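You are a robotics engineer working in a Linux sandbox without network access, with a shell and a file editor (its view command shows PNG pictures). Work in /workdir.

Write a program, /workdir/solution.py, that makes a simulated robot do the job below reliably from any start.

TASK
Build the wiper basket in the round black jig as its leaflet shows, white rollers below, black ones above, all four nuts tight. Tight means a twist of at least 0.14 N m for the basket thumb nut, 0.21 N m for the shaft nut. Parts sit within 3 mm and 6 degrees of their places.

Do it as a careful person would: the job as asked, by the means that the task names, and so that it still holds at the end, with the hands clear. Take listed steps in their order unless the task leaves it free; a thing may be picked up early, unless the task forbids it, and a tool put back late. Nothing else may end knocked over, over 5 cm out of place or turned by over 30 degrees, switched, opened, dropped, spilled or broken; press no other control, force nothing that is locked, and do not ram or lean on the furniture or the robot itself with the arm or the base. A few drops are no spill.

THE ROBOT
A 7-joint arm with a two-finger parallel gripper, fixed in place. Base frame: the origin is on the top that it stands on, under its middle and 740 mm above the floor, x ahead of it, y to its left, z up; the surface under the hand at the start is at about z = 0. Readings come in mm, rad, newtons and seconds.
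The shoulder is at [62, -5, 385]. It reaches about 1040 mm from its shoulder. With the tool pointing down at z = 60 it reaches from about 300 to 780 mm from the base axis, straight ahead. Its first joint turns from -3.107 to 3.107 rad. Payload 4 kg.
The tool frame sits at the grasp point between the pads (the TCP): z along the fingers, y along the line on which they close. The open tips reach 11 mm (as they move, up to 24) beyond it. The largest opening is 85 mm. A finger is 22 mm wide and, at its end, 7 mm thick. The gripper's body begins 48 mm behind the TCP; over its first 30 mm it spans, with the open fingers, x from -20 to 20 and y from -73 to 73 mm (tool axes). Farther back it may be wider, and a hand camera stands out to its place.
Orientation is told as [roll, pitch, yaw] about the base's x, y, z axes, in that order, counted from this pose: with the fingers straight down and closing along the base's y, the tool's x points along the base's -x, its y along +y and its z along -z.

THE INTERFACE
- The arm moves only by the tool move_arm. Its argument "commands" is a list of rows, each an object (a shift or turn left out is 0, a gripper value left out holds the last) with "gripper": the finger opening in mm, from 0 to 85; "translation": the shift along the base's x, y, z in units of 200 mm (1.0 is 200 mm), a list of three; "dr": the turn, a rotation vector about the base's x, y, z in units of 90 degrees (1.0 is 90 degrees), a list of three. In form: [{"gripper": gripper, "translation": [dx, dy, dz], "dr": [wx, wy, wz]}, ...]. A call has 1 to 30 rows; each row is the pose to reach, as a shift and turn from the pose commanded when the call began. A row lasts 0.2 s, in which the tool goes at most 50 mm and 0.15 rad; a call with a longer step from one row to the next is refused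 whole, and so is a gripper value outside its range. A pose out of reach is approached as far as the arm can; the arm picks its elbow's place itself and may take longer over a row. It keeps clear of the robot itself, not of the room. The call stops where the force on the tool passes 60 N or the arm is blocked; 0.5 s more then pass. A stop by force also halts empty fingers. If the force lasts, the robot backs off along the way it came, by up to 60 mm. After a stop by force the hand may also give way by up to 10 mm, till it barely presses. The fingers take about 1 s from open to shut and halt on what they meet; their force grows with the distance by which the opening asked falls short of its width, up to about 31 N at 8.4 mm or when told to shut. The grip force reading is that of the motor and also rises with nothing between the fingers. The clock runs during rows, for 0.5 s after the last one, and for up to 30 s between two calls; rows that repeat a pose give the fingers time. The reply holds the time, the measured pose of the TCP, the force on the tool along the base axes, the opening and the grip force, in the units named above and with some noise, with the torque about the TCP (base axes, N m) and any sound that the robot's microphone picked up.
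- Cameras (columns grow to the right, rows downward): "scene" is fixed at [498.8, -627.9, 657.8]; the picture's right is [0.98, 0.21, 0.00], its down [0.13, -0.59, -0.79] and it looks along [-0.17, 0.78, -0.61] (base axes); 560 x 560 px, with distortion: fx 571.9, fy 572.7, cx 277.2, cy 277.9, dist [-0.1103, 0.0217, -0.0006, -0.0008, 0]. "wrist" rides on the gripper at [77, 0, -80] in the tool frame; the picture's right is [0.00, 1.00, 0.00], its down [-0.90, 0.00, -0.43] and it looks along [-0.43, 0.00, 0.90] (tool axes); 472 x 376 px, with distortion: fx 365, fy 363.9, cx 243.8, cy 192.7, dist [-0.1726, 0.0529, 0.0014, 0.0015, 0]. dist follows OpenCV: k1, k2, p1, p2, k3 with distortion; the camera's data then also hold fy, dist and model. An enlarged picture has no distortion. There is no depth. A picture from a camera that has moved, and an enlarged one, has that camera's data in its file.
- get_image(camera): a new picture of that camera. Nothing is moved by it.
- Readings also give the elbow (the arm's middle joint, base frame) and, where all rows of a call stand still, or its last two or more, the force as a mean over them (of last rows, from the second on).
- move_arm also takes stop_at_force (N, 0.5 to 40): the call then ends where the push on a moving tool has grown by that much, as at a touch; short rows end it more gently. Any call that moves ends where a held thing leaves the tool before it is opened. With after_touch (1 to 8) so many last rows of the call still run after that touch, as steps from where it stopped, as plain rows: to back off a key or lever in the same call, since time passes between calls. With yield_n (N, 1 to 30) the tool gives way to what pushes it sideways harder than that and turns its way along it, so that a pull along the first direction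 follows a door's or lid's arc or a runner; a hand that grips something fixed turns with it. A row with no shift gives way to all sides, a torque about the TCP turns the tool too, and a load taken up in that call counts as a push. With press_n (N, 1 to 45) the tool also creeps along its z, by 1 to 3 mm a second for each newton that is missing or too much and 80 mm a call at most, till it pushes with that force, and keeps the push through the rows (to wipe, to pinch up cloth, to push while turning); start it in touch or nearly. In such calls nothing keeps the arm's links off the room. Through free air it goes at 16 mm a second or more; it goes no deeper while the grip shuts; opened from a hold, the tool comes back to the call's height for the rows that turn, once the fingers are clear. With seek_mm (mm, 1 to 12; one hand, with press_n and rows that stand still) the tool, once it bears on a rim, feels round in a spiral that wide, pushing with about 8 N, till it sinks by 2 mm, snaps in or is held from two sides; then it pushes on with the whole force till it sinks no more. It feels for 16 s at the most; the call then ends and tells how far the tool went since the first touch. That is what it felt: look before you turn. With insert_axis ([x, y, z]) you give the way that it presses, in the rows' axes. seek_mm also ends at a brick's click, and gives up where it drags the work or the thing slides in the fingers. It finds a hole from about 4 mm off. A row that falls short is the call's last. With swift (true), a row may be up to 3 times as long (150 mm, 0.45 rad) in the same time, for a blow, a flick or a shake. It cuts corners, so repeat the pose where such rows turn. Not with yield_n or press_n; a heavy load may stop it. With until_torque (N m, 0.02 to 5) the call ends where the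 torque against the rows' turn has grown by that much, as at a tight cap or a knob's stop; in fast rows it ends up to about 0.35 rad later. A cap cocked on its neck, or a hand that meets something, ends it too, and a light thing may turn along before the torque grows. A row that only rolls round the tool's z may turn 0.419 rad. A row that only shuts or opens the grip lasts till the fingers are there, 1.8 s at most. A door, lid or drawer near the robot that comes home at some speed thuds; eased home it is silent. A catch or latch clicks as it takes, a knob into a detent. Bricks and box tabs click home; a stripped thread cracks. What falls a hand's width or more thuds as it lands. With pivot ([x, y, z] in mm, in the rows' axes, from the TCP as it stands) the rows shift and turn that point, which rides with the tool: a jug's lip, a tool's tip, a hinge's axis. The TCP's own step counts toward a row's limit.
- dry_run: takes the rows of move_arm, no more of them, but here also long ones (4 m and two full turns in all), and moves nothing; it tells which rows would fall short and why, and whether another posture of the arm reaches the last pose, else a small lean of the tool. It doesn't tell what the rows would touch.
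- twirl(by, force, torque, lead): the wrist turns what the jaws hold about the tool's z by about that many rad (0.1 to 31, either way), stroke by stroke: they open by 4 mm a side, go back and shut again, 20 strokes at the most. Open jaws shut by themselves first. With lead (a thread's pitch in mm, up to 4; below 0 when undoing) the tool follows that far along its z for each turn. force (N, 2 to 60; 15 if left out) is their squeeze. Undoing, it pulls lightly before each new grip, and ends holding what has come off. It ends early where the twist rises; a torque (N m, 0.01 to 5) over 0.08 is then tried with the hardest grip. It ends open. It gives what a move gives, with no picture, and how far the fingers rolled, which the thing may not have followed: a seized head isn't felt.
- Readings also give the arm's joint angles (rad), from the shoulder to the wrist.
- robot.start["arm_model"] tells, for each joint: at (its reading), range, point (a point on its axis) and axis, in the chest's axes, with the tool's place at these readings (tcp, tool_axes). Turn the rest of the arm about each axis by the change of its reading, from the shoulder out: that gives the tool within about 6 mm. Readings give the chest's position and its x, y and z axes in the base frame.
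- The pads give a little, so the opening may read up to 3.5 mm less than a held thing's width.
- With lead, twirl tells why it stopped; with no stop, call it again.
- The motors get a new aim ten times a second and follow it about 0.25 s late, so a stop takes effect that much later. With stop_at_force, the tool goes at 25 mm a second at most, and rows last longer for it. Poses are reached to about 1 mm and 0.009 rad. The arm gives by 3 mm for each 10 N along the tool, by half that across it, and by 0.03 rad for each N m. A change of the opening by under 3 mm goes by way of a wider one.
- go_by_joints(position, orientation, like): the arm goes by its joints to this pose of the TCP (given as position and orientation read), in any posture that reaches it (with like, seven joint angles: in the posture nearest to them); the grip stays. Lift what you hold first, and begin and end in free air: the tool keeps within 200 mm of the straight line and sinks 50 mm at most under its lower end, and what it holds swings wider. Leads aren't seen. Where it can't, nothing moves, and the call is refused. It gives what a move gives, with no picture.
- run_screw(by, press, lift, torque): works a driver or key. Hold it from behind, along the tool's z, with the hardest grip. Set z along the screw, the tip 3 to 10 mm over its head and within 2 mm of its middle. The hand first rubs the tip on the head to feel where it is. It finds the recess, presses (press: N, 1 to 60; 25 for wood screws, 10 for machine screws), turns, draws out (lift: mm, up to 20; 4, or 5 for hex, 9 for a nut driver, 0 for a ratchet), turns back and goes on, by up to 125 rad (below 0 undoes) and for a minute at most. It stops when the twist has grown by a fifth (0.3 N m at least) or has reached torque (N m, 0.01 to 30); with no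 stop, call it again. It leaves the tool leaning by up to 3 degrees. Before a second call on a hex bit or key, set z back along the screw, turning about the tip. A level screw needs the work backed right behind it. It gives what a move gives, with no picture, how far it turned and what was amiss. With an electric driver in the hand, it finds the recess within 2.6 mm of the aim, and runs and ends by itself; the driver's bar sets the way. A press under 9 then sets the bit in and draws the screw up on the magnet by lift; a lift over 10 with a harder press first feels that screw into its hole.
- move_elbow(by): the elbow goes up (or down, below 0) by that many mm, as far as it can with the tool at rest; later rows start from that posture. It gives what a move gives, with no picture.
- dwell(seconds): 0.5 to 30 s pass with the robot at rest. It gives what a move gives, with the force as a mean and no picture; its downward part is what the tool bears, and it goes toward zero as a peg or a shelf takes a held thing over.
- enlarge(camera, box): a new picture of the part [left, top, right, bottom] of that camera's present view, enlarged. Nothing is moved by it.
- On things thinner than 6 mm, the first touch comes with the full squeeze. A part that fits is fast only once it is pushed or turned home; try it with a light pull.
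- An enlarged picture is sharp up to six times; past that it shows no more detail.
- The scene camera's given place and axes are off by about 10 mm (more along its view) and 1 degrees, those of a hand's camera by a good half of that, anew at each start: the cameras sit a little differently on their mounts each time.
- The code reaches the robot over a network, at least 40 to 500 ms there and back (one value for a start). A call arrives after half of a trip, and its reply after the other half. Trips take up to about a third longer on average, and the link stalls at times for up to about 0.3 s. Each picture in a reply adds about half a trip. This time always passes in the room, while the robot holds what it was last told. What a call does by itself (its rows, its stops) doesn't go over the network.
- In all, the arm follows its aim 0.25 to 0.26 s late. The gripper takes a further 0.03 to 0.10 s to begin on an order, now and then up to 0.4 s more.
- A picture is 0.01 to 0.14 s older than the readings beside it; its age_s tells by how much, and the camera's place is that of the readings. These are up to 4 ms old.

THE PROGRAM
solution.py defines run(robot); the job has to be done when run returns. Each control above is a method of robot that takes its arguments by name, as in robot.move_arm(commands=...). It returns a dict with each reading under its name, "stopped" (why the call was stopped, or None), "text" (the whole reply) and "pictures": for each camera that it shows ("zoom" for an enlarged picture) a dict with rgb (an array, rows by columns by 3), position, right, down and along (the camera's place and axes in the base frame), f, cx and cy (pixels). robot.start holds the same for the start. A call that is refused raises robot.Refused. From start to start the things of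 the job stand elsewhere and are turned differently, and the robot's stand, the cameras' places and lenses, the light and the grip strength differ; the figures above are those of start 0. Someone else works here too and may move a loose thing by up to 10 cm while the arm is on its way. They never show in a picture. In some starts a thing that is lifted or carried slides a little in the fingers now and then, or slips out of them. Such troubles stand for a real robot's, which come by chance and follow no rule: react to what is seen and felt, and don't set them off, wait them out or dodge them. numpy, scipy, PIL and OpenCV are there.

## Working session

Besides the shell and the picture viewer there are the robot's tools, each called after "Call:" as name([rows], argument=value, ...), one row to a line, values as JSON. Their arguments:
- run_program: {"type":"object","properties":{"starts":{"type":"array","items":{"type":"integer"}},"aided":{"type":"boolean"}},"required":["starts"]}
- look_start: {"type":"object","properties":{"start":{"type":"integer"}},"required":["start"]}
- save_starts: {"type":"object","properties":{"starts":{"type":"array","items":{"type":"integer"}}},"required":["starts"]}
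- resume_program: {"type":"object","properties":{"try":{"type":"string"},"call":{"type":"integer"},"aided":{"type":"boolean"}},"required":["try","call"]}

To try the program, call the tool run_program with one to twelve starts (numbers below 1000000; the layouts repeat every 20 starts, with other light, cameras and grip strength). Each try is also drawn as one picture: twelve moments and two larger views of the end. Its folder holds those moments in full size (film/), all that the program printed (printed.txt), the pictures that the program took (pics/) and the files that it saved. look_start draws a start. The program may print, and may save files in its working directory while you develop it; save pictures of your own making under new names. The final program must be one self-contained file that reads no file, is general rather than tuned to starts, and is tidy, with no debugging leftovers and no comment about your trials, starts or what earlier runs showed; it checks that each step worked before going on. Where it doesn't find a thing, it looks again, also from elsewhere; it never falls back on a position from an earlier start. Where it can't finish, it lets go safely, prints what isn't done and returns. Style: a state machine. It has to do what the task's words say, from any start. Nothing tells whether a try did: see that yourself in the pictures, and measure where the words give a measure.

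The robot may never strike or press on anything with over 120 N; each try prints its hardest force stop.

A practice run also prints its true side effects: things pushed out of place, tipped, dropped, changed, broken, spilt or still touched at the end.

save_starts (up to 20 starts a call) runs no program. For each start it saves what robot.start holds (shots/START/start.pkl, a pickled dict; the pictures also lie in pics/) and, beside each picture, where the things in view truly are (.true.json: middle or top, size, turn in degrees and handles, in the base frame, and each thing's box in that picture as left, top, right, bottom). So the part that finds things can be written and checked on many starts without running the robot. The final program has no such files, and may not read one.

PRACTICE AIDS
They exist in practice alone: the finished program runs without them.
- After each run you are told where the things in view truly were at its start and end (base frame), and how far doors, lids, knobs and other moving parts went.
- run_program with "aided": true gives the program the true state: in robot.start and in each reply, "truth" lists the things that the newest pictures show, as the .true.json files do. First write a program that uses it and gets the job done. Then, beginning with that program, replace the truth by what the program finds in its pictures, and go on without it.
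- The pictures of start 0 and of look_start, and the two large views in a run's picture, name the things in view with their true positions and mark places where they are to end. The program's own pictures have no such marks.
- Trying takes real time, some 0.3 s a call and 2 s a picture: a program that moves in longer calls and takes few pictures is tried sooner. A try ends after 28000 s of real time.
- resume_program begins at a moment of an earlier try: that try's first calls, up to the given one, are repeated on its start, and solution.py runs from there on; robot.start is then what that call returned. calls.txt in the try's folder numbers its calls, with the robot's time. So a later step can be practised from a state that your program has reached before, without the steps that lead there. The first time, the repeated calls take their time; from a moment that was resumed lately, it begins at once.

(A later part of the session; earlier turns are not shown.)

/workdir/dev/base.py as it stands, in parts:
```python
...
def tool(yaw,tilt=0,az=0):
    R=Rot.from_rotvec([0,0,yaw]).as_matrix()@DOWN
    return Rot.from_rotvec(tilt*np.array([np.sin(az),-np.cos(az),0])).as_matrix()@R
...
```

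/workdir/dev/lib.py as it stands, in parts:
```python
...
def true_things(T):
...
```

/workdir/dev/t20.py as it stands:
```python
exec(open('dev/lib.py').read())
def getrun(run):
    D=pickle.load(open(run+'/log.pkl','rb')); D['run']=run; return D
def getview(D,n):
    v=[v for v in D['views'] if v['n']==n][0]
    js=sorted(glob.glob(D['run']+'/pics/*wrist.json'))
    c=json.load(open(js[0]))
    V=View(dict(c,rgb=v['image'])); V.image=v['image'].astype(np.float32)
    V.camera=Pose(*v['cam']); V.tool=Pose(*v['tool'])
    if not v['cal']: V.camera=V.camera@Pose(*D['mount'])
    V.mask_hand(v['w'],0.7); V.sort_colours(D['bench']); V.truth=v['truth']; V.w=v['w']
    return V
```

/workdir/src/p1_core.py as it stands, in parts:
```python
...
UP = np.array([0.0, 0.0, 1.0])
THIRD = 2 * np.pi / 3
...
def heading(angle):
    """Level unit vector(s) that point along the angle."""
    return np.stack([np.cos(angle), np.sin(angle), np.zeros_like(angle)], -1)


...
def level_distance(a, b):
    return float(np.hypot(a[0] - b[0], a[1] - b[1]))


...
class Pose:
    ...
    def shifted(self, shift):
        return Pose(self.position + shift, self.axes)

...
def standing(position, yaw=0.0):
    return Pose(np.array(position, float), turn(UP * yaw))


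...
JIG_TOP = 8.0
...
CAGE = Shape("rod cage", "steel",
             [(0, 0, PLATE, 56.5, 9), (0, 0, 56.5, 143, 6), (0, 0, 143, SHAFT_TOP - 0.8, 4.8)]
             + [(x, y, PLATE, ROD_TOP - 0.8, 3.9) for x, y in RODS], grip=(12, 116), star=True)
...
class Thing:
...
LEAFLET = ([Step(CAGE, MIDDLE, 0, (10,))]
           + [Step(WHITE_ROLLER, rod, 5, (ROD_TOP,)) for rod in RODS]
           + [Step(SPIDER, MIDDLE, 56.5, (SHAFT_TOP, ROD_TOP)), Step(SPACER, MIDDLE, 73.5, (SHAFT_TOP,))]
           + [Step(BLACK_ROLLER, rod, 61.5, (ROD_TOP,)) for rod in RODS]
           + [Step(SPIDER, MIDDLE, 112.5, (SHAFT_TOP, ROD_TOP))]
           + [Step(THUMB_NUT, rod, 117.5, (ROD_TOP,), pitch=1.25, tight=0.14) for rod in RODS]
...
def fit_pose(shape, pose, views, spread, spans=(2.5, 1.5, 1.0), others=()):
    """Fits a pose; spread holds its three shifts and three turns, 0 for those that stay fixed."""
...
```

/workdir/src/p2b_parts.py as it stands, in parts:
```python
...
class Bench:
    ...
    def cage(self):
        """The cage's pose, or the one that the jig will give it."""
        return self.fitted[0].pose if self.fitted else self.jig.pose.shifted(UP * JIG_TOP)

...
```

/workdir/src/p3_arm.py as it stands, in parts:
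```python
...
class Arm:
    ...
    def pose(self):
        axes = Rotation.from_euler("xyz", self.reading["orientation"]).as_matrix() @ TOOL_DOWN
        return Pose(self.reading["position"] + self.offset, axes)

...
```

View /workdir/pics/a.png

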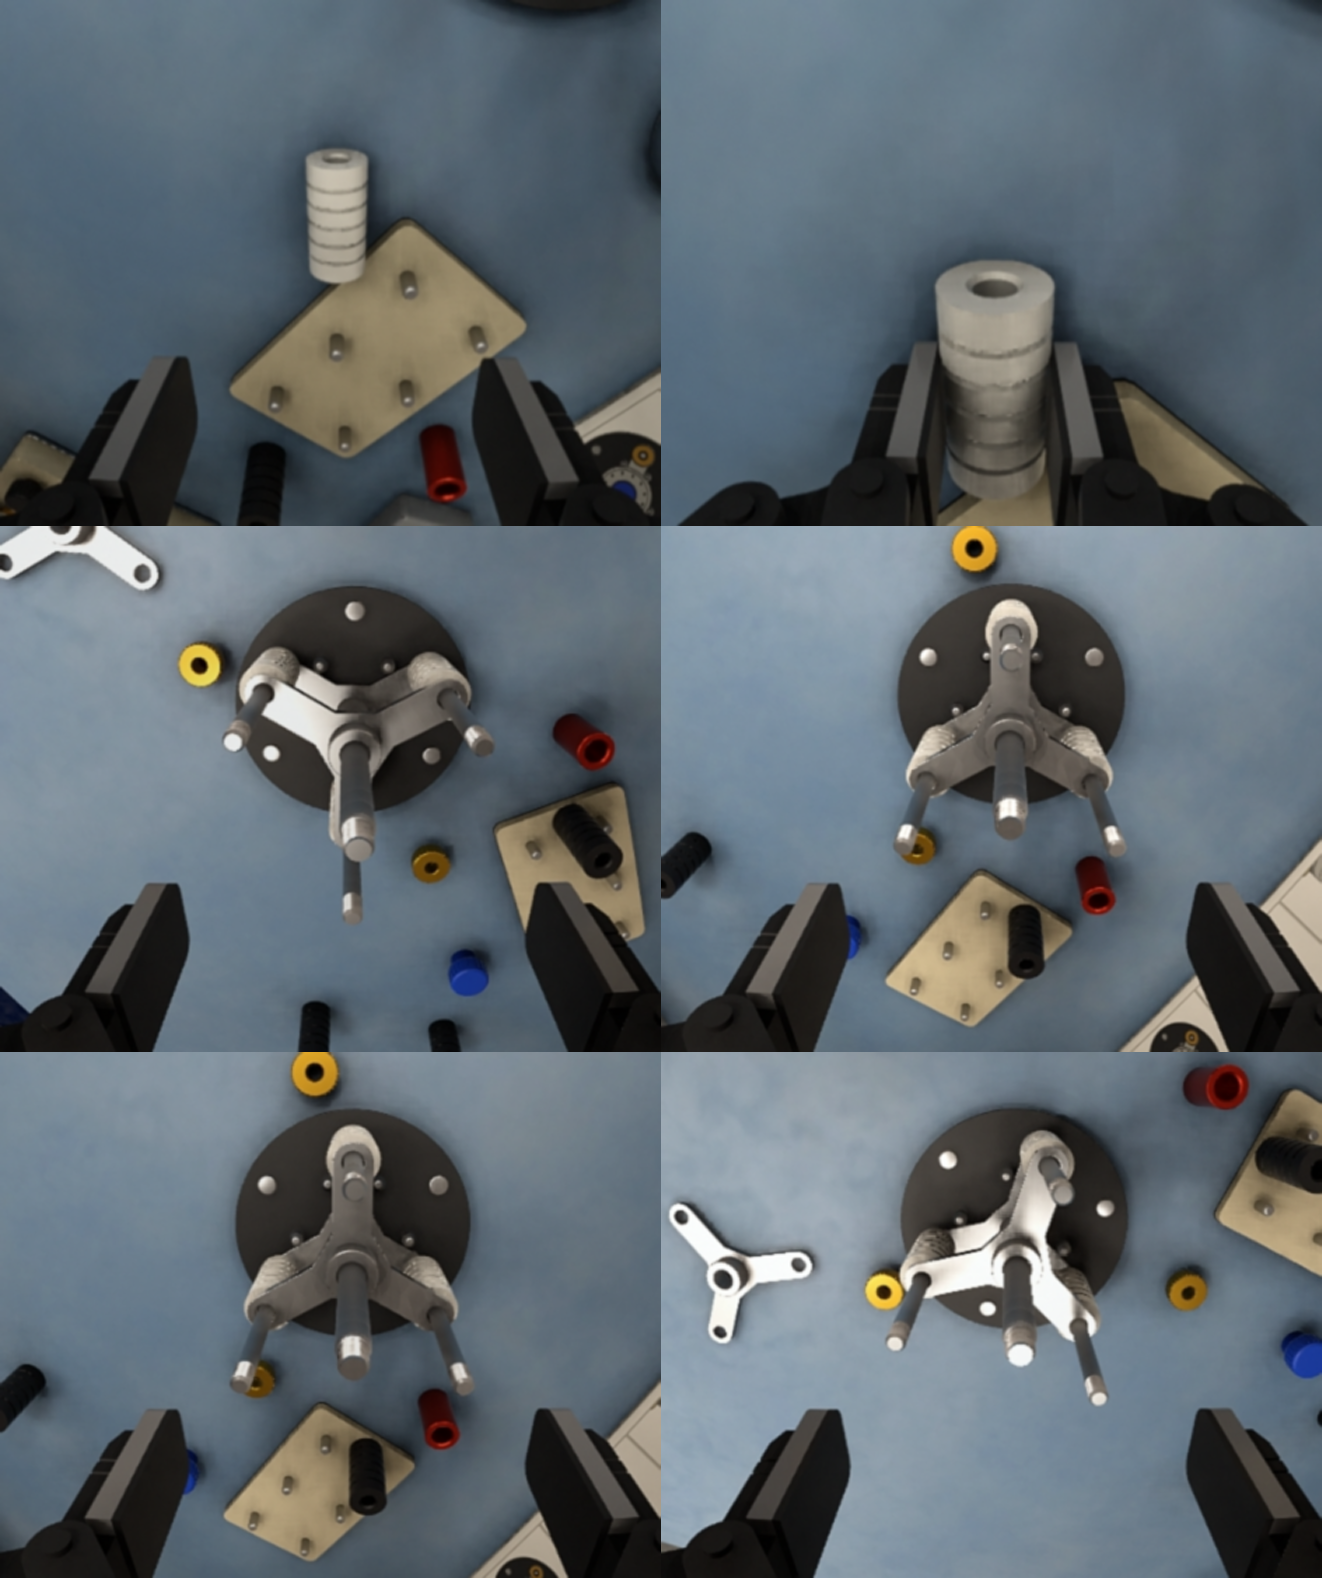

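```bash
cd /workdir; sed -n 330,544p src/p1_core.py
```

```text
    lines = [np.linspace(a, b, int((b - a) / spacing) + 2) for a, b in zip(low, high)]
    return np.stack(np.meshgrid(*lines), -1).reshape(-1, 3)


def hand_points(opening):
    return np.vstack([box_points(low, high, 30) for low, high in hand_boxes(opening)])


def pad_point(opening):
    """The point between the pads, near their tips, at which things are held (tool frame)."""
    return UP * (finger_reach(opening) - 8)


def hand_gap(tool, opening, points, ample):
    """How near the points come to the hand, up to ample; below 0 if one is inside it."""
    boxes, local = hand_boxes(opening), tool.local(points)
    local = local[((local > boxes[:, 0].min(0) - ample) & (local < boxes[:, 1].max(0) + ample)).all(1)]
    gap = ample
    for low, high in boxes:
        beyond = np.maximum(low - local, local - high)
        beyond = beyond[beyond.max(1) < gap]
        gap = (np.linalg.norm(np.maximum(beyond, 0), axis=1) + np.minimum(beyond.max(1), 0)).min(initial=gap)
    return gap


# ---------------------------------------------------------------- pictures

def sample(image, pixels):
    """The image at fractional pixel positions."""
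    flat = np.asarray(pixels, np.float32).reshape(-1, 2)
    padded = np.resize(flat, (-(-len(flat) // 512), 512, 2))
    values = cv2.remap(image, padded, None, cv2.INTER_LINEAR, borderMode=cv2.BORDER_REPLICATE)
    return values.reshape(-1, *image.shape[2:])[:len(flat)].reshape(*np.shape(pixels)[:-1], *image.shape[2:])


class View:
    """A picture, the camera that took it, and which of its pixels the fingers leave free."""

    def __init__(self, picture):
        self.image = cv2.GaussianBlur(np.asarray(picture["rgb"], np.float32), (0, 0), 0.7)
        axes = Rotation.from_matrix(np.array([picture["right"], picture["down"], picture["along"]]).T)
        self.camera = Pose(np.array(picture["position"], float), axes.as_matrix())
        self.focal = np.array([picture["f"], picture.get("fy", picture["f"])], float)
        self.centre = np.array([picture["cx"], picture["cy"]], float)
        self.distortion = np.array(picture.get("dist", np.zeros(5)), float)
        self.free = np.zeros(self.image.shape[:2], np.uint8)
        self.free[3:-3, 3:-3] = 1
        self.tool = None
        self.colours = {}

    @property
    def eye(self):
        return self.camera.position

    def project(self, points):
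        local = self.camera.local(points)
        flat = local[..., :2] / np.maximum(local[..., 2:], 1.0)
        flat = flat / np.maximum(np.linalg.norm(flat, axis=-1, keepdims=True) / 1.5, 1.0)
        x, y = flat[..., 0], flat[..., 1]
        k1, k2, p1, p2, k3 = self.distortion
        r2 = x * x + y * y
        gain = 1 + r2 * (k1 + r2 * (k2 + r2 * k3))
        return np.stack([x * gain + 2 * p1 * x * y + p2 * (r2 + 2 * x * x),
                         y * gain + p1 * (r2 + 2 * y * y) + 2 * p2 * x * y], -1) * self.focal + self.centre

    def rectify(self, image, grid, z):
        """The image as it falls on the grid's cells at height z, and which of these cells are in view."""
        to_camera = np.column_stack([self.camera.axes[1] * grid.step, self.camera.axes[0] * grid.step,
                                     self.camera.local(grid.point((0, 0), z))])
        lens = np.array([[self.focal[0], 0, self.centre[0]], [0, self.focal[1], self.centre[1]], [0, 0, 1]])
        maps = cv2.initUndistortRectifyMap(lens, self.distortion, np.linalg.inv(to_camera), np.eye(3),
                                           (grid.count, grid.count), cv2.CV_32FC1)
        return cv2.remap(image, *maps, cv2.INTER_LINEAR), cv2.remap(self.free, *maps, cv2.INTER_NEAREST) > 0

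    def sort_colours(self, bench_colour):
        """Sorts the pixels by colour, with the bench's known blue as the measure of the light."""
        balanced = self.image / bench_colour.astype(np.float32) * np.float32([0.86, 1.0, 1.17])
        red, green, blue = np.moveaxis(np.log(balanced + 0.05), 2, 0)
        blueness, greenness, light = blue - red, green - (red + blue) / 2, balanced.mean(2)
        bench = (blueness > 0.14) & (blueness < 0.62) & (np.abs(greenness) < 0.09)
        lit = light[bench & (light > 0.5)]
        light = light / (np.median(lit) if len(lit) > 5000 else 1.0)
        plain = (np.abs(blueness) < 0.2) & (np.abs(greenness) < 0.12)
        self.colours = {"bench": bench & (light > 0.3),
                        "white": plain & (light > 0.6),
                        "black": (np.abs(blueness) < 0.3) & (np.abs(greenness) < 0.15) & (light < 0.62),
                        "steel": plain & (light > 0.25),
                        "red": (blueness < -0.35) & (greenness < -0.15),
                        "brass": (blueness < -0.3) & (greenness > 0.06),
                        "blue": (blueness > 0.55) & (greenness < -0.08),
                        "glare": self.image.min(2) > 225}

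    def scale(self, point):
        """Pixels per mm at the point."""
        return self.focal[0] / max(self.camera.local(point)[2], 20.0)

    def shows(self, pixels):
        height, width = self.free.shape
        column = np.clip(np.rint(pixels[..., 0]), 0, width - 1).astype(int)
        row = np.clip(np.rint(pixels[..., 1]), 0, height - 1).astype(int)
        return self.free[row, column] > 0

    def paint(self, mask, points, value):
        """Fills the picture of the points' convex hull."""
        cv2.fillConvexPoly(mask, cv2.convexHull(np.rint(self.project(points)).astype(np.int32)), value)

    def mask_hand(self, opening, margin):
        for low, high in hand_boxes(opening)[:8]:
            self.paint(self.free, self.tool.apply(box_points(low - margin, high + margin, 8)), 0)

    def silhouettes(self, things, swell):
        """The pixels that the things cover if they are grown by swell."""
        mask = np.zeros_like(self.free)
        out = heading(np.linspace(0, 2 * np.pi, 20, endpoint=False))
        for thing in things:
            pieces = [([(x, y)], (bottom - swell, top + swell), radius)
                      for x, y, bottom, top, radius in thing.shape.cylinders]
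            pieces += [([MIDDLE, rod], (0, PLATE), ARM_HALF_WIDTH) for rod in RODS if thing.shape.star]
            for ends, heights, radius in pieces:
                rims = [np.array([*end, z]) + (radius + swell) * out for end, z in product(ends, heights)]
                self.paint(mask, thing.pose.apply(np.vstack(rims)), 1)
        return mask > 0


# ---------------------------------------------------------------- fitting shapes to edges

@dataclass
class Edges:
    """Outline points of a shape and where the picture has an edge across each of them."""
    view: View
    points: np.ndarray      # in the shape's frame
    normals: np.ndarray     # in the picture
    found: np.ndarray       # in the picture
    weight: np.ndarray
    scale: float

    def misses(self, pose):
        """How far each point lies from its edge, in pixels."""
        return ((self.view.project(pose.apply(self.points)) - self.found) * self.normals).sum(1)


def find_edges(view, shape, pose, span, others=()):
    """Looks for edges within span (mm) of the shape's outline; None if too little of it is in view."""
    points, tangents = outline(shape, pose.local(view.eye))
    world = pose.apply(points)
    pixels = view.project(world)
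    seen = view.shows(pixels)
    for other in others:
        seen &= ~hidden_by(other.shape, other.pose.local(world), other.pose.local(view.eye), 0.8)
    if seen.sum() < 15:
        return None
    points, pixels = points[seen], pixels[seen]
    along = view.project(pose.apply(points + 0.2 * tangents[seen])) - pixels
    along /= np.maximum(np.linalg.norm(along, axis=1, keepdims=True), 1e-9)
    normals = along[:, ::-1] * [1, -1]
    scale = view.scale(world[seen].mean(0))
    reach = max(span * scale, 2.0)
    steps = 0.5 * np.arange(-int(2 * reach) - 3, int(2 * reach) + 4)
    line = pixels[:, None] + steps[:, None] * normals[:, None]
    before, here, after = (sample(view.image, line + k * along[:, None]) for k in (-1, 0, 1))
    profile = (before + here + after) / 3
    across = np.linalg.norm(profile[:, 2:] - profile[:, :-2], axis=2)
    lengthwise = np.linalg.norm(after - before, axis=2)[:, 1:-1] / 2
    contrast = (across - lengthwise) / (profile[:, 1:-1].mean(2) + 30)
    left, top, right = across[:, :-2], across[:, 1:-1], across[:, 2:]
    strength = np.where((top >= left) & (top > right), np.maximum(contrast[:, 1:-1], 0), 0)
    best = np.argmax(np.sqrt(strength) * np.exp(-(steps[2:-2] / reach) ** 2), axis=1)
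    rows = np.arange(len(points))
    left, top, right, strength = (a[rows, best] for a in (left, top, right, strength))
    offset = steps[2:-2][best] + 0.25 * (right - left) / np.maximum(2 * top - left - right, 1e-6) * (strength > 0)
    weight = strength ** 2 / (strength ** 2 + 0.035 ** 2)
    return Edges(view, points, normals, pixels + offset[:, None] * normals, weight, scale)


def fit_edges(shape, views, place, spread, spans, others=()):
    """Finds the parameters for which place(parameters, view) lays the shape on the pictures' edges.

    spread tells how far from 0 each parameter is expected to lie. Returns them, and the share of
    the outline that the edges bear out.
    """
    spread = np.asarray(spread, float)
    values = np.zeros(len(spread))
    support = 0.0
    for span in spans:
        found = [find_edges(view, shape, place(values * spread, view), span, others) for view in views]
        found = [edges for edges in found if edges is not None]
        if not found:
            return values * spread, 0.0

        def misses(at):
            return np.concatenate([edges.misses(place(at * spread, edges.view)) for edges in found])

        weight = np.concatenate([edges.weight for edges in found])
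        scale = np.concatenate([np.full(len(edges.weight), edges.scale) for edges in found])
        tolerance = np.maximum(0.3 * span * scale, 0.6)
        noise = np.hypot(1.0, 0.5 * scale)
        start, miss = values, misses(values)
        slopes = np.array([(misses(start + 0.01 * unit) - miss) / 0.01 for unit in np.eye(len(spread))]).T
        for _ in range(6):
            trust = weight / (1 + ((miss + slopes @ (values - start)) / tolerance) ** 2) ** 2 / noise ** 2
            values = np.linalg.solve(slopes.T @ (slopes * trust[:, None]) + np.eye(len(spread)),
                                     slopes.T @ (trust * (slopes @ start - miss)))
        support = float(np.mean(weight * (np.abs(misses(values)) < np.maximum(0.6 * scale, 0.9))))
    return values * spread, support


def fit_pose(shape, pose, views, spread, spans=(2.5, 1.5, 1.0), others=()):
    """Fits a pose; spread holds its three shifts and three turns, 0 for those that stay fixed."""
    spread = np.asarray(spread, float)
    loose = np.eye(6)[spread > 0]
    change, support = fit_edges(shape, views, lambda values, view: pose.nudged(values @ loose),
                                spread[spread > 0], spans, others)
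    return Thing(shape, pose.nudged(change @ loose), support)
```

```bash
cd /workdir; sed -n 60,265p src/p1_core.py; cat src/p2b_parts.py
```

```text
        return Pose(self.position + self.axes @ other.position, self.axes @ other.axes)

    def inverse(self):
        return Pose(-self.position @ self.axes, self.axes.T)

    def apply(self, points):
        return np.asarray(points, float) @ self.axes.T + self.position

    def local(self, points):
        return (np.asarray(points, float) - self.position) @ self.axes

    def shifted(self, shift):
        return Pose(self.position + shift, self.axes)

    def raised_to(self, z):
        return Pose(at_height(self.position, z), self.axes)

    def nudged(self, change):
        """Shifted by change[:3] and turned about its own origin by change[3:6]."""
        return Pose(self.position + change[:3], turn(change[3:6]) @ self.axes)

    @property
    def yaw(self):
        return bearing(self.axes[:, 0])

    @property
    def lean(self):
        """Angle of its z axis from straight up."""
        return float(np.arccos(np.clip(self.axes[2, 2], -1, 1)))


def angle_between(one, other):
    return np.linalg.norm(turn_vector(one.axes @ other.axes.T))


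def standing(position, yaw=0.0):
    return Pose(np.array(position, float), turn(UP * yaw))


# ---------------------------------------------------------------- the kit

ROD_CIRCLE = 48.0
ARM_HALF_WIDTH = 9.0
PLATE = 5.0
ROD_TOP = 128.0
SHAFT_TOP = 155.0
JIG_TOP = 8.0
JIG_RADIUS = 68.0
MIDDLE = (0.0, 0.0)
RODS = [tuple(ROD_CIRCLE * heading(k * THIRD)[:2]) for k in range(3)]


@dataclass(eq=False)
class Shape:
    """A part in its own frame: the origin is the middle of its foot, z runs up its axis."""
    name: str
    colour: str
    cylinders: list                              # x, y, bottom, top, radius
    rings: list = field(default_factory=list)    # x, y, z, radius, +1 on a top face or -1 on a bottom face
    grip: tuple = (0, 0)                         # width between the pads, height of the fingertips
    leans: tuple = (0.0,)                        # angles from upright at which it can be set down
    tipped: tuple = ()                           # further ones at which it may land
    star: bool = False                           # has the three-armed plate, one arm along x

    @property
    def height(self):
        return max(c[3] for c in self.cylinders)

    @property
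    def radius(self):
        return ROD_CIRCLE + ARM_HALF_WIDTH if self.star else max(c[4] for c in self.cylinders)


def tube(name, colour, length, radius, mouth):
    return Shape(name, colour, [(0, 0, 0, length, radius)], [(0, 0, length, mouth, 1), (0, 0, 0, mouth, -1)],
                 grip=(2 * radius, length - 17), leans=(0.0, LYING))


WHITE_ROLLER = tube("white roller", "white", 50, 12, 5.7)
BLACK_ROLLER = tube("black roller", "black", 50, 12, 5.7)
SPACER = tube("spacer tube", "red", 39, 11, 7.0)
TUBES = (WHITE_ROLLER, BLACK_ROLLER, SPACER)
THUMB_NUT = Shape("thumb nut", "brass", [(0, 0, 5.4, 15.7, 11.85), (0, 0, 0, 5.4, 7.5)],
                  [(0, 0, 16, 4.5, 1), (0, 0, 0, 4.5, -1)], grip=(24, 4), leans=(0.0, LYING, np.pi), tipped=(0.84,))
SHAFT_NUT = Shape("shaft nut", "blue", [(0, 0, 12, 25.3, 14), (0, 0, 0, 12, 10)], [(0, 0, 0, 5.5, -1)],
                  grip=(28, 13), leans=(0.0, LYING, np.pi), tipped=(1.25,))
DISH = Shape("spreader dish", "steel", [(0, 0, 2, 12.3, 28.9)],
             [(0, 0, 12.3, 25.8, 1), (0, 0, 14, 10.7, 1), (0, 0, 14, 6.6, 1), (0, 0, 0, 6.6, -1)], grip=(58, 4))
SPIDER = Shape("spider", "steel", [(0, 0, PLATE, 17, 12.3)],
               [(0, 0, 17, 6.7, 1)] + [(x, y, PLATE, 4.7, 1) for x, y in RODS], grip=(24, 6.5), star=True)
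CAGE = Shape("rod cage", "steel",
             [(0, 0, PLATE, 56.5, 9), (0, 0, 56.5, 143, 6), (0, 0, 143, SHAFT_TOP - 0.8, 4.8)]
             + [(x, y, PLATE, ROD_TOP - 0.8, 3.9) for x, y in RODS], grip=(12, 116), star=True)
JIG_SCREWS = [tuple(55.2 * heading((k + 0.5) * THIRD)[:2]) for k in range(3)]
JIG_PINS = [tuple(31.9 * heading(k * THIRD + side * 0.442)[:2]) for k in range(3) for side in (-1, 1)]
JIG = Shape("jig", "black", [(0, 0, 0, JIG_TOP, JIG_RADIUS)],
            [(x, y, 9.3, 5.4, 1) for x, y in JIG_SCREWS] + [(x, y, 18, 2.0, 1) for x, y in JIG_PINS])
KIT = (CAGE, SPIDER, DISH, *TUBES, THUMB_NUT, SHAFT_NUT)


@dataclass(eq=False)
class Thing:
    shape: Shape
    pose: Pose
    score: float = 1.0

    @property
    def middle(self):
        return self.pose.apply(UP * self.shape.height / 2)

    @property
    def surface(self):
        return self.pose.apply(SURFACE[self.shape])

    @property
    def upright(self):
        return self.pose.lean < 0.3


def star_outline():
    """Points round the three-armed plate, and the outward normals there."""
    along = np.arange(18.0, ROD_CIRCLE, 2.5)
    tip = heading(np.linspace(-np.pi / 2, np.pi / 2, 12))
    points = [ROD_CIRCLE * heading(0.0) + ARM_HALF_WIDTH * tip]
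    normals = [tip]
    for side in (-1.0, 1.0):
        points.append(along[:, None] * heading(0.0) + [0, side * ARM_HALF_WIDTH, 0])
        normals.append(np.tile([0, side, 0], (len(along), 1)))
    points, normals = np.vstack(points), np.vstack(normals)
    thirds = [turn(UP * k * THIRD).T for k in range(3)]
    return np.vstack([points @ t for t in thirds]), np.vstack([normals @ t for t in thirds])


STAR_POINTS, STAR_NORMALS = star_outline()


def hidden_by(shape, points, eye, swell):
    """Which points the shape, grown by swell, hides from the eye (all in the shape's frame)."""
    hidden = np.zeros(len(points), bool)
    ray = eye - points
    rise = np.where(np.abs(ray[:, 2]) < 1e-6, 1e-6, ray[:, 2])
    run = np.maximum((ray[:, :2] ** 2).sum(1), 1e-9)
    for x, y, bottom, top, radius in shape.cylinders:
        ends = np.sort([(bottom - swell - points[:, 2]) / rise, (top + swell - points[:, 2]) / rise], axis=0)
        first, last = np.maximum(ends[0], 0), np.minimum(ends[1], 1)
        offset = points[:, :2] - [x, y]
        nearest = np.clip(-(offset * ray[:, :2]).sum(1) / run, first, last)
        gap = np.linalg.norm(offset + nearest[:, None] * ray[:, :2], axis=1)
        hidden |= (first < last) & (gap < radius + swell)
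    if shape.star:
        share = (PLATE / 2 - points[:, 2]) / rise
        crossing = points[:, :2] + share[:, None] * ray[:, :2]
        for rod in np.array(RODS):
            nearest = np.clip(crossing @ rod / ROD_CIRCLE ** 2, 0, 1)[:, None] * rod
            hidden |= (share > 0) & (np.linalg.norm(crossing - nearest, axis=1) < ARM_HALF_WIDTH + 2 * swell)
    return hidden


def outline(shape, eye):
    """Points on the shape's edges that the eye sees, and the edges' directions (all in the shape's frame)."""
    points, tangents = [], []

    def ring(x, y, z, radius, face_seen, wall_seen):
        out = heading(np.linspace(0, 2 * np.pi, int(np.clip(4 * radius, 14, 110)), endpoint=False))
        rim = np.array([x, y, z]) + radius * out
        seen = np.full(len(rim), face_seen) | (wall_seen & (((eye - rim) * out).sum(1) > 0))
        points.append(rim[seen])
        tangents.append(np.cross(UP, out)[seen])

    for x, y, bottom, top, radius in shape.cylinders:
        ring(x, y, top, radius, eye[2] > top, True)
        ring(x, y, bottom, radius, eye[2] < bottom, True)
        distance = level_distance(eye, (x, y))
        if distance > 1.3 * radius:
            heights = np.linspace(bottom + 1, top - 1, int(np.clip((top - bottom) / 2.5, 2, 20)))
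            for side in (-1, 1):
                out = heading(bearing(eye - [x, y, 0]) + side * np.arccos(radius / distance))
                points.append(np.array([x, y, 0]) + radius * out + heights[:, None] * UP)
                tangents.append(np.tile(UP, (len(heights), 1)))
    points, tangents = [np.vstack(points)], [np.vstack(tangents)]
    for x, y, z, radius, face in shape.rings:
        ring(x, y, z, radius, face * (eye[2] - z) > 0, False)
    if shape.star:
        points.append(STAR_POINTS + UP * (PLATE if eye[2] > 0 else 0))
        tangents.append(np.cross(UP, STAR_NORMALS))
    points, tangents = np.vstack(points), np.vstack(tangents)
    seen = ~hidden_by(shape, points, eye, -0.5)
    return points[seen], tangents[seen]


def surface_points(shape, spacing=4.0):
    """Points spread over the shape's outside, in its own frame."""
    points = []
    for x, y, bottom, top, radius in shape.cylinders:
        heights = np.linspace(bottom, top, int((top - bottom) / spacing) + 2)
        circles = [(radius, z) for z in heights]
        circles += [(r, z) for r in np.arange(radius - spacing, 0, -spacing) for z in (bottom, top)]
        for r, z in circles:
            angles = np.linspace(0, 2 * np.pi, int(2 * np.pi * r / spacing) + 4, endpoint=False)
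            points.append(np.array([x, y, z]) + r * heading(angles))
    if shape.star:
        points += [STAR_POINTS, STAR_POINTS + UP * PLATE, STAR_POINTS - 6 * STAR_NORMALS + UP * PLATE]
    return np.vstack(points)


SURFACE = {shape: surface_points(shape) for shape in [*KIT, JIG]}
def bench_colour(views, jig):
    """The bench's colour, from round the jig."""
    ring = np.vstack([jig + radius * heading(np.arange(0, 2 * np.pi, 0.1)) for radius in range(90, 200, 20)])
    seen = [sample(view.image, pixels)[view.shows(pixels)] for view in views for pixels in [view.project(ring)]]
    return np.median(np.vstack(seen), axis=0)


class Overlay:
    """Several views laid over each other on a grid; what lies at the chosen height comes into focus."""

    def __init__(self, views, grid):
        self.views, self.grid = views, grid
        self.colour, self.edges = cache(self.colour), cache(self.edges)
        self.near_bench = ndimage.distance_transform_edt(self.colour("bench", 0) < 0.3) * grid.step < 85

    def mean(self, measure):
        total, count = 0, 0
        for view in self.views:
            values, seen = measure(view)
            total, count = total + values * seen, count + seen.astype(np.float32)
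        return total / np.maximum(count, 1)

    def colour(self, name, z):
        return self.mean(lambda view: view.rectify(view.colours[name].astype(np.uint8), self.grid, z))

    def edges(self, z):
        """Each cell's edge as a complex number: its strength (0 to 1) and twice the angle of its normal."""
        def measure(view):
            image, seen = view.rectify(view.image, self.grid, z)
            dx, dy = (cv2.Sobel(image, -1, *order, scale=1 / 8) for order in ((0, 1), (1, 0)))
            real, imaginary, light = (cv2.transform(layers, np.ones((1, 3)))
                                      for layers in (dx * dx - dy * dy, 2 * dx * dy, image))
            norm = cv2.magnitude(real, imaginary) + (0.02 * light + 1.8) ** 2
            return cv2.merge([real / norm, imaginary / norm]).view(np.complex64)[..., 0], seen

        return self.mean(measure).ravel()

    def likely_poses(self, shape, stance, period, count):
        """The places and turns (up to period) at which the shape's outline from above matches the edges best."""
        points, tangents = outline(shape, stance.local(UP * 1e4))
        points, tangents = stance.apply(points)[::2], (tangents @ stance.axes.T)[::2]
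        level = np.abs(tangents[:, 2]) < 0.8
        points, normals = points[level], np.angle(tangents[level, 1] - 1j * tangents[level, 0])
        heights = 4 * np.rint(points[:, 2] / 4).astype(int)
        reach = np.linalg.norm(points[:, :2], axis=1).max()
        coloured = self.grid.disc_mean(self.colour(shape.colour, np.bincount(heights).argmax()), 0.7 * reach) > 0.25
        border = int(reach / self.grid.step) + 2
        cells = np.argwhere((coloured & self.near_bench)[border:-border, border:-border]) + border
        if not len(cells):
            return []
        flat = cells @ [self.grid.count, 1]
        best, best_yaw = np.zeros(len(cells)), np.zeros(len(cells))
        for yaw in np.arange(0, period, 3.5 / reach) if period else [0.0]:
            offsets = np.rint((points @ turn(UP * yaw).T)[:, :2] / self.grid.step).astype(int) @ [self.grid.count, 1]
            match = sum(self.edges(z).take(flat + offset) * np.complex64(np.exp(-2j * (normal + yaw)))
                        for z, offset, normal in zip(heights, offsets, normals)).real / len(points)
            best_yaw[match > best] = yaw
            best = np.maximum(best, match)
        poses = []
        while len(poses) < count and best.max() > 0.12:
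            k = np.argmax(best)
            poses.append(standing(self.grid.point(cells[k]), best_yaw[k]) @ stance)
            best[np.linalg.norm(cells - cells[k], axis=1) * self.grid.step < 14] = 0
        return poses


def colour_share(views, masks, colour, excused):
    """The share of the masked pixels that have the colour; glare and excused pixels do not count against it."""
    matching = total = 0
    for view, mask, excuse in zip(views, masks, excused):
        counted = mask & (view.free > 0) & (view.colours[colour] | ~(view.colours["glare"] | excuse))
        matching, total = matching + view.colours[colour][counted].sum(), total + counted.sum()
    return (matching + 5) / (total + 10)


def examine(shape, pose, views, jig, others, askew=False):
    """Fits a loose part near the pose; its score tells how well edges and colours bear it out.

    A part that may lie askew on other things is given more freedom in height and tilt.
    """
    middle = Thing(shape, pose).middle
    views = [view for view in views if view.shows(view.project(middle))]
    views = sorted(views, key=lambda view: np.linalg.norm(view.eye - middle))[:4]
    if askew:
        thing = fit_pose(shape, pose, views, (2, 2, 3, 0.12, 0.12, 0.08), (5, 3, 2, 1.2), others)
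    else:
        tilt = 0.04 if shape in TUBES and len(views) > 1 else 0.005
        thing = fit_pose(shape, pose, views, (2, 2, 0.2, tilt, tilt, 0.05), (3, 2, 1.2), others)
    near = [other for other in others if level_distance(other.middle, middle) < 120]
    covered = [view.silhouettes(near, 1) for view in views]
    inside = colour_share(views, [view.silhouettes([thing], -1.5) for view in views], shape.colour, covered)
    thing.score *= min(inside / (0.35 if shape is CAGE else 0.8), 1.0) * (1.0 if len(views) > 1 else 0.85)
    around = [view.silhouettes([thing], 8) & ~view.silhouettes([thing], 3) for view in views]
    known = [mask | view.silhouettes([jig], 1) for view, mask in zip(views, covered)]
    in_the_open = min(colour_share(views, around, "bench", known) / 0.5, 1.0)
    thing.score *= 0.75 + 0.25 * in_the_open if thing.upright else 0.95 * in_the_open
    return thing


def overlap(one, other):
    """Whether two things claim the same piece of the bench."""
    def discs(thing):
        return [(thing.pose.apply([x, y, z]), radius) for x, y, bottom, top, radius in thing.shape.cylinders
                for z in np.linspace(bottom, top, 5)[1:4]]

    return any(level_distance(a, b) < 0.7 * (r + s) for a, r in discs(one) for b, s in discs(other))


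class Bench:
    """What the hand camera has told: the jig, the fitted and the loose parts, and the heights of all else."""
    LOOSE_HEIGHT = 58.0         # a small part may stand anywhere
    ROBOT_PLATE = ((-105, -150, 100), (105, 205, 100))

    def __init__(self, jig):
        self.jig = jig
        self.grid = Grid(jig.pose.position, 700, 4.0)
        self.clutter = np.zeros((self.grid.count,) * 2)
        self.fitted, self.loose = [], []
        self.doubted = []       # parts that were thought to be there, but could not be had
        self.outdated = False   # whether something may have moved since stock was taken

    @property
    def cage(self):
        """The cage's pose, or the one that the jig will give it."""
        return self.fitted[0].pose if self.fitted else self.jig.pose.shifted(UP * JIG_TOP)

    def seat(self, step):
        return self.cage @ standing([*step.place, step.seat])

    def doubt(self, thing):
        """Asks for a new look, in which others are preferred to this part."""
        self.doubted.append(thing)
        self.outdated = True

    def doubts(self, thing):
        return sum(thing.shape is other.shape and level_distance(thing.middle, other.middle) < 8
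                   for other in self.doubted)

    def others(self, thing):
        return [other for other in self.fitted + self.loose if other is not thing]

    def candidates(self, overlay, shape, count, askew=False):
        """Where parts of the shape might rest: on the bench or the jig, or askew on whatever else there is."""
        floors = [0.0] if shape is CAGE else [0.0, JIG_TOP]
        if askew:
            floors = [4.0, JIG_TOP + PLATE, 22.0]
            floors += [thing.pose.position[2] + PLATE for thing in self.fitted if thing.shape is SPIDER]
        for lean, floor in product(shape.leans + shape.tipped, floors):
            period = THIRD if shape.star else 0 if lean in (0, np.pi) else np.pi if shape in TUBES else 2 * np.pi
            for pose in overlay.likely_poses(shape, resting(shape, lean).shifted(UP * floor), period, count):
                thing = examine(shape, pose, overlay.views, self.jig, self.fitted, askew)
                yield Thing(shape, thing.pose, thing.score * 0.85 ** askew)

    def take_stock(self, views, least_score=0.45, sought=None):
        """Finds the parts that are not fitted yet, the sought kind more thoroughly, then maps all else."""
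        wanted = Counter(step.shape for step in LEAFLET[len(self.fitted):])
        overlay = Overlay(views, Grid(self.jig.pose.position, 560, 1.5))
        found = [thing for shape, count in wanted.items() for thing in self.candidates(overlay, shape, count + 3)]
        if sought:
            found += self.candidates(overlay, sought, wanted[sought] + 3, askew=True)
        self.loose = []
        for thing in sorted(found, key=lambda thing: thing.score * 0.85 ** self.doubts(thing), reverse=True):
            if (thing.score > least_score and wanted[thing.shape]
                    and not any(overlap(thing, other) for other in self.others(thing))):
                wanted[thing.shape] -= 1
                self.loose.append(thing)
        self.map_clutter(views)
        self.outdated = False

    def check(self, thing, views):
        """The loose part as the views show it, if it is within a few mm of where it is thought to be."""
        starts = [thing.pose] + [thing.pose.shifted(4 * heading(k * THIRD / 2)) for k in range(6)]
        fits = [examine(thing.shape, pose, views, self.jig, self.others(thing)) for pose in starts]
        return max(fits, key=lambda fit: fit.score + 0.03 * (fit is fits[0]))

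    def seek(self, thing, views):
        """The loose part as the views show it, wherever it may have gone within a hand's width."""
        overlay = Overlay(views, Grid(thing.middle, 115 + 2 * thing.shape.radius, 1.2))
        found = [fit for askew in (False, True) for fit in self.candidates(overlay, thing.shape, 3, askew)
                 if not any(overlap(fit, other) for other in self.others(thing))]
        return max([self.check(thing, views)] + found, key=lambda fit: fit.score)

    def map_clutter(self, views):
        """Unknown things reach up to where some view shows the bench behind them, or rise as a leaflet does."""
        known = [self.jig] + self.fitted + self.loose
        clear = [(view.colours["bench"] | view.silhouettes(known, 3)).astype(np.uint8) for view in views]

        def empty_at(z):
            return np.any([np.logical_and(*view.rectify(mask, self.grid, z)) for view, mask in zip(views, clear)],
                          axis=0)

        patches, _ = ndimage.label(ndimage.binary_opening(empty_at(0)))
        filled = patches != patches[self.grid.cells(self.jig.pose.position)]
        slope = 80 + 1.4 * self.grid.step * ndimage.distance_transform_edt(filled)
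        heights = np.zeros(filled.shape)
        for z in range(10, 280, 10):
            heights[filled] = z
            filled &= ~empty_at(z)
        self.clutter = np.minimum(ndimage.grey_closing(heights, 3), slope)
        plate = box_points(*self.ROBOT_PLATE, 3)
        np.maximum.at(self.clutter, self.grid.cells(plate), plate[:, 2])

    def heights(self):
        heights = self.clutter.copy()
        for thing in [self.jig] + self.fitted + self.loose:
            np.maximum.at(heights, self.grid.cells(thing.surface), thing.surface[:, 2])
        return heights

    def skyline(self):
        """The heights that have to be cleared on the way, with room to spare."""
        return np.maximum(ndimage.maximum_filter(self.heights(), 11), self.LOOSE_HEIGHT) + 12

    def solids(self, but=None):
        """Points on all the things whose shape is known."""
        pins = self.jig.pose.apply([(*pin, z) for pin in JIG_PINS for z in (12, 15, 18)])
        return np.vstack([pins] + [thing.surface for thing in [self.jig] + self.others(but)])

    def clutter_points(self, places):
        """Points on the unknown things round about the places."""
        tops = self.grid.points(0)[::2, ::2]
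        heights = ndimage.maximum_filter(self.clutter, 2)[::2, ::2]
        foot = ndimage.minimum_filter(heights, 3)
        points = np.vstack([(tops + (heights - drop)[..., None] * UP)[heights - drop > foot - (drop == 0) * (foot > 0)]
                            for drop in range(0, 270, 12)])
        return points[((points > np.min(places, axis=0) - 300) & (points < np.max(places, axis=0) + 300)).all(1)]
```

```bash
cd /workdir; cat > dev/t21.py <<'EOF'
exec(open('dev/t20.py').read())
import re
def confirms(run):
    D=getrun(run); jig=Pose(*D['jig']); k=0; cage=jig.shifted(UP*JIG_TOP); done=[]; out=[]; first_rod=None
    L=[l for l in open(run+'/printed.txt') if l.strip()]
    for i,l in enumerate(L):
        m=re.match(r'    cage \[\s*(\S+)\s+(\S+?)\s*\] (\S+)',l)
        if m: cage=standing(jig.position+[float(m[1]),float(m[2]),JIG_TOP],jig.yaw+float(m[3]))
        m=re.match(r'\[.* pic (\d+)\] confirm',l)
        if m:
            n=int(m[1]); V=[getview(D,n+1),getview(D,n+2)]; step=LEAFLET[k]
            seat=min((cage@standing([0,0,0],j*THIRD)@standing([*step.place,step.seat]) for j in range(3)),key=lambda p:level_distance(p.position,V[0].tool.position))
            T=[t for t in true_things(V[0].truth or []) if t.shape is step.shape and level_distance(t.middle,seat.position)<6]
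            dz=min((t.pose.position[2]-seat.position[2] for t in T),key=abs,default=None)
            out.append((run,n,step,seat,V,([Thing(CAGE,cage)] if k else [])+list(done),dz))
        if l.startswith('fitted'):
            if k and not LEAFLET[k].pitch: done.append(Thing(step.shape,seat))
            k+=1
    return out
if __name__=='__main__':
  for run in sys.argv[1:]:
    for run,n,step,seat,V,others,dz in confirms(run):
        sp=(0.6, 0.6, 1.0, 0.005, 0.005, 0.01)
        f=lambda p,spans=(1.5,1.0,1.0),sp=sp: fit_pose(step.shape,p,V,sp,spans,others)
        base=f(seat); multi=[f(seat.shifted(1.2*heading(k*THIRD/2))) for k in range(6)]; b=max([base]+multi,key=lambda t:t.score)
        ups=[f(seat.shifted(UP*a)) for a in np.arange(4,step.gates[0]-step.seat+1,4.0)]
        ups=[u for u in ups if u.pose.position[2]-seat.position[2]>3]
        u=max(ups,key=lambda t:t.score,default=None)
        print(run[5:],n,step.shape.name[:6],'true dz',dz and round(dz,1),'base %.2f'%base.score,(base.pose.position-seat.position).round(1),'multi %.2f'%b.score,(b.pose.position-seat.position).round(1),'up',u and ('%.2f %.1f'%(u.score,u.pose.position[2]-seat.position[2])), '<<<<' if u and u.score>b.score-0.1 else '')
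EOF
nproc; ls -d runs/0{18,19,20,21,28}_* | xargs -P 4 -n 1 sh -c 'python3 dev/t21.py $0 2>&1' > /tmp/conf.txt; grep -c . /tmp/conf.txt; grep "spider\|sprea\|<<<\|Error\|rod ca" /tmp/conf.txt | cut -c1-200
```

```text
2
205
018_start13 32 rod ca true dz -0.1 base 0.62 [-0.4 -0.5 -0.3] multi 0.63 [-0.5 -0.4 -0.3] up 0.45 7.3 
018_start13 52 spider true dz 0.0 base 0.68 [ 0.1 -1.3  0. ] multi 0.69 [ 0.2 -1.4  0. ] up 0.49 3.7 
018_start13 71 black  true dz -1.5 base 0.52 [ 0.5 -0.2  0.3] multi 0.53 [ 0.7 -0.8 -0.2] up 0.77 47.9 <<<<
FileNotFoundError: [Errno 2] No such file or directory: 'runs/019_start13/log.pkl'
018_start3 22 rod ca true dz -0.1 base 0.75 [-0.2  0.3 -0.7] multi 0.76 [-0.2  0.4 -0.7] up 0.49 6.6 
018_start3 45 spider true dz 0.0 base 0.73 [-0.1  0.2  0.3] multi 0.75 [0.1 0.3 0.5] up 0.35 7.4 
018_start3 70 spider true dz 0.0 base 0.77 [-0.1  0.7  0.2] multi 0.77 [-0.1  0.7  0.2] up 0.42 3.5 
018_start3 90 spread true dz 0.3 base 0.84 [ 0.2 -0.1  0.4] multi 0.85 [ 0.2 -0.1  0.4] up 0.35 8.8 
018_start18 22 rod ca true dz -0.1 base 0.77 [-0.   0.2 -0.4] multi 0.77 [-0.   0.2 -0.5] up 0.63 5.1 
018_start18 55 spider true dz 0.0 base 0.78 [ 0.9 -0.2 -0.5] multi 0.79 [ 1.  -0.1 -0.3] up 0.46 3.0 
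018_start18 80 spider true dz 0.0 base 0.83 [ 0.3  0.2 -0.3] multi 0.84 [ 0.4  0.2 -0.2] up 0.49 3.3 
018_start18 106 spread true dz 0.3 base 0.87 [0.6 0.5 0. ] multi 0.87 [0.5 0.5 0. ] up 0.39 8.6 
018_start14 19 rod ca true dz -0.1 base 0.74 [ 0.3 -0.6 -0.2] multi 0.75 [ 0.3 -0.5 -0.2] up 0.60 5.4 
018_start14 39 spider true dz 0.0 base 0.71 [-0.1  0.2 -0.4] multi 0.73 [-0.3  0.  -0.7] up 0.25 7.6 
018_start14 64 spider true dz 0.0 base 0.79 [ 0.2 -0.5 -0.4] multi 0.81 [ 0.3 -0.6 -0.4] up 0.27 7.4 
018_start14 89 spread true dz 0.3 base 0.82 [ 0.1 -0.1  0.1] multi 0.82 [ 0.1 -0.1  0.1] up 0.31 8.7 
020_start13 19 rod ca true dz -0.1 base 0.67 [-0.3  0.6 -0. ] multi 0.68 [-0.2  0.8  0.5] up 0.43 6.8 
020_start13 39 spider true dz 0.0 base 0.65 [ 0.  -0.2  0.2] multi 0.65 [ 0.2 -0.3  0.4] up 0.54 3.0 
020_start13 79 spider true dz 0.0 base 0.72 [ 0.  -0.4 -0.2] multi 0.72 [-0.  -0.5 -0.3] up 0.29 12.4 
020_start13 96 spread true dz 0.3 base 0.81 [-0.3  0.7 -0.1] multi 0.82 [-0.3  0.6 -0.3] up 0.32 8.4 
020_start12 35 rod ca true dz -0.1 base 0.76 [-0.6  0.3  0.3] multi 0.76 [-0.6  0.3  0.3] up 0.68 4.5 <<<<
020_start12 75 spider true dz 0.0 base 0.74 [ 0.1 -0.6  0.1] multi 0.74 [-0.  -0.6  0. ] up 0.33 7.4 
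020_start12 117 spider true dz 0.0 base 0.74 [-0.5 -0.2  0.2] multi 0.76 [-0.5 -0.3  0. ] up 0.37 7.3 
020_start12 148 spread true dz 0.3 base 0.81 [ 0.4 -0.4  0.5] multi 0.81 [ 0.4 -0.4  0.5] up 0.34 8.7 
020_start6 33 rod ca true dz -0.1 base 0.78 [ 0.4 -0.1 -0.1] multi 0.78 [ 0.4 -0.1 -0.1] up 0.50 6.8 
020_start6 53 spider true dz 0.0 base 0.85 [ 0.4  0.5 -0.4] multi 0.87 [ 0.4  0.7 -0.7] up 0.34 7.4 
020_start6 92 spider true dz 0.0 base 0.89 [ 0.3  0.3 -0.6] multi 0.89 [ 0.4  0.3 -0.5] up 0.31 7.5 
020_start6 126 spread true dz 0.3 base 0.88 [ 0.  -0.7 -0.3] multi 0.88 [ 0.  -0.7 -0.3] up 0.37 8.2 
020_start17 19 rod ca true dz -0.1 base 0.71 [-0.5  0.4 -0.1] multi 0.72 [-0.5  0.4  0. ] up 0.53 5.6 
020_start17 39 spider true dz 0.0 base 0.75 [ 0.2  0.1 -0.9] multi 0.75 [ 0.2  0.4 -0.7] up 0.33 7.8 
020_start17 64 spider true dz 0.0 base 0.79 [-0.5  0.6 -0.1] multi 0.79 [-0.5  0.6 -0. ] up 0.30 7.2 
020_start17 98 spread true dz 0.3 base 0.79 [ 0.1 -0.2 -0.5] multi 0.80 [ 0.2 -0.2 -0.5] up 0.32 8.1 
021_start9 22 rod ca true dz -0.1 base 0.80 [ 0.8 -0.2 -0.6] multi 0.80 [ 0.8 -0.2 -0.6] up 0.52 6.4 
021_start9 42 spider true dz 0.0 base 0.80 [-0.2  0.4 -0.6] multi 0.81 [-0.3  0.2 -0.9] up 0.36 7.1 
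021_start9 67 spider true dz 0.0 base 0.86 [ 0.4  0.1 -0.5] multi 0.87 [ 0.4  0.1 -0.4] up 0.28 12.3 
021_start9 99 spread true dz 0.3 base 0.86 [-0.3 -0.1 -0.3] multi 0.86 [-0.3 -0.1 -0.3] up 0.36 8.4 
021_start5 16 rod ca true dz -0.1 base 0.77 [ 0.5 -0.5  0.3] multi 0.77 [ 0.5 -0.5  0.3] up 0.57 6.0 
021_start5 36 spider true dz 0.0 base 0.80 [-0.3  0.4  0.2] multi 0.80 [-0.3  0.4  0.2] up 0.43 7.2 
021_start5 61 spider true dz 0.0 base 0.81 [ 0.1 -0.5  0.6] multi 0.81 [ 0.2 -0.6  0.5] up 0.34 7.6 
021_start5 82 spread true dz 0.3 base 0.87 [-0.  -0.3 -0. ] multi 0.87 [-0.  -0.3 -0.1] up 0.36 8.8 
028_start201 25 rod ca true dz -0.1 base 0.78 [ 0.4  0.  -0.2] multi 0.79 [ 0.4  0.  -0.2] up 0.59 5.5 
028_start201 45 spider true dz 0.0 base 0.79 [ 0.2  0.  -0.1] multi 0.79 [ 0.2  0.  -0.1] up 0.42 7.2 
028_start201 70 spider true dz 0.0 base 0.81 [-0.3 -0.2 -0.4] multi 0.81 [-0.3 -0.2 -0.4] up 0.34 7.5 
028_start201 87 spread true dz 0.3 base 0.89 [-0.6 -0.7  0.5] multi 0.89 [-0.6 -0.8  0.5] up 0.43 7.4 
028_start207 22 rod ca true dz -0.1 base 0.71 [-0.3  0.3 -0.2] multi 0.72 [-0.3  0.4 -0.2] up 0.45 6.5 
028_start207 42 spider true dz 0.0 base 0.73 [-0.3 -0.5 -0. ] multi 0.73 [-0.3 -0.5 -0. ] up 0.27 12.0 
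028_start207 67 spider true dz 0.0 base 0.79 [ 0.3  0.1 -0.6] multi 0.79 [ 0.2  0.2 -0.6] up 0.45 3.2 
028_start207 87 spread true dz 0.3 base 0.79 [-0.2  0.4  0.1] multi 0.80 [-0.3  0.4 -0. ] up 0.30 8.5 
028_start208 19 rod ca true dz -0.1 base 0.74 [-0.3  0.3  1.5] multi 0.75 [-0.3  0.3  1.4] up 0.68 4.5 <<<<
028_start208 39 spider true dz 0.0 base 0.77 [ 0.7 -0.6 -0.2] multi 0.78 [ 0.9 -0.5  0.1] up 0.29 7.7 
028_start208 66 spider true dz 0.0 base 0.78 [-0.6  0.1  0.4] multi 0.79 [-0.6  0.1  0.3] up 0.35 7.5 
028_start208 83 spread true dz 0.3 base 0.82 [0.3 0.3 0.1] multi 0.83 [0.3 0.3 0.1] up 0.32 8.7 
028_start210 22 rod ca true dz -0.1 base 0.73 [-0.2  0.2 -0.9] multi 0.74 [-0.2  0.2 -1.1] up 0.46 6.6 
028_start210 42 spider true dz 0.0 base 0.74 [ 0.2  0.1 -0.1] multi 0.74 [ 0.2  0.1 -0.1] up 0.33 7.5 
028_start210 67 spider true dz 0.0 base 0.77 [ 0.4  0.2 -0.1] multi 0.78 [ 0.4  0.1 -0.1] up 0.42 3.8 
028_start210 89 spread true dz 0.3 base 0.83 [-0.2 -0.1 -0.2] multi 0.83 [-0.3 -0.1 -0.2] up 0.33 8.6 
028_start211 19 rod ca true dz -0.1 base 0.77 [ 0.  -0.5  0.2] multi 0.78 [ 0.  -0.5  0.2] up 0.58 5.4 
028_start211 39 spider true dz 0.0 base 0.81 [-0.1  0.7  0.5] multi 0.81 [-0.1  0.7  0.5] up 0.35 7.4 
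028_start211 64 spider true dz 0.0 base 0.81 [ 0.8 -0.2 -0.1] multi 0.83 [ 0.8 -0.2 -0.2] up 0.32 12.0 
028_start211 84 spread true dz 0.3 base 0.86 [ 0.2  0.5 -0.1] multi 0.87 [ 0.1  0.4 -0.2] up 0.35 10.5 
028_start215 18 rod ca true dz -0.1 base 0.74 [-0.6  0.  -0.4] multi 0.74 [-0.6  0.1 -0.3] up 0.46 6.5 
028_start215 38 spider true dz 0.0 base 0.76 [-0.   0.  -0.2] multi 0.77 [-0.1  0.1 -0.2] up 0.29 7.3 
028_start215 63 spider true dz 0.0 base 0.73 [-0.  -0.1 -0.2] multi 0.74 [ 0.1 -0.1 -0.1] up 0.43 3.3 
028_start215 83 spread true dz 0.3 base 0.80 [0.  0.4 0.3] multi 0.80 [0.  0.4 0.3] up 0.32 9.1 
028_start219 16 rod ca true dz -0.1 base 0.76 [ 0.3 -0.3 -0.3] multi 0.77 [ 0.3 -0.3 -0.3] up 0.50 6.4 
028_start219 57 spider true dz 0.0 base 0.78 [ 0.2  0.2 -0.4] multi 0.79 [0.2 0.5 0.1] up 0.33 8.0 
028_start219 82 spider true dz 0.0 base 0.85 [-0.2  0.4 -0.1] multi 0.85 [-0.1  0.4 -0.1] up 0.29 7.7 
028_start219 128 spread true dz 0.3 base 0.85 [0.3 0.1 0.9] multi 0.86 [0.3 0.1 0.9] up 0.34 9.0 
028_start216 22 rod ca true dz -0.1 base 0.77 [-0.   0.1 -0.5] multi 0.78 [-0.   0.1 -0.6] up 0.54 5.8 
028_start216 42 spider true dz 0.0 base 0.38 [-0.3 -0.4 -0.1] multi 0.76 [-1.8 -1.  -0.4] up 0.55 4.0 
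028_start216 44 spider true dz 0.0 base 0.57 [-1.1 -0.2  0.2] multi 0.80 [-1.7 -0.7 -0.2] up 0.57 3.1 
028_start216 81 spider true dz 0.0 base 0.84 [ 0.2 -0.5 -0.4] multi 0.84 [ 0.2 -0.6 -0.4] up 0.33 8.3 
028_start216 105 spread true dz 0.3 base 0.87 [-0.1  0.4 -0.1] multi 0.87 [-0.1  0.4 -0.1] up 0.38 8.8 
```

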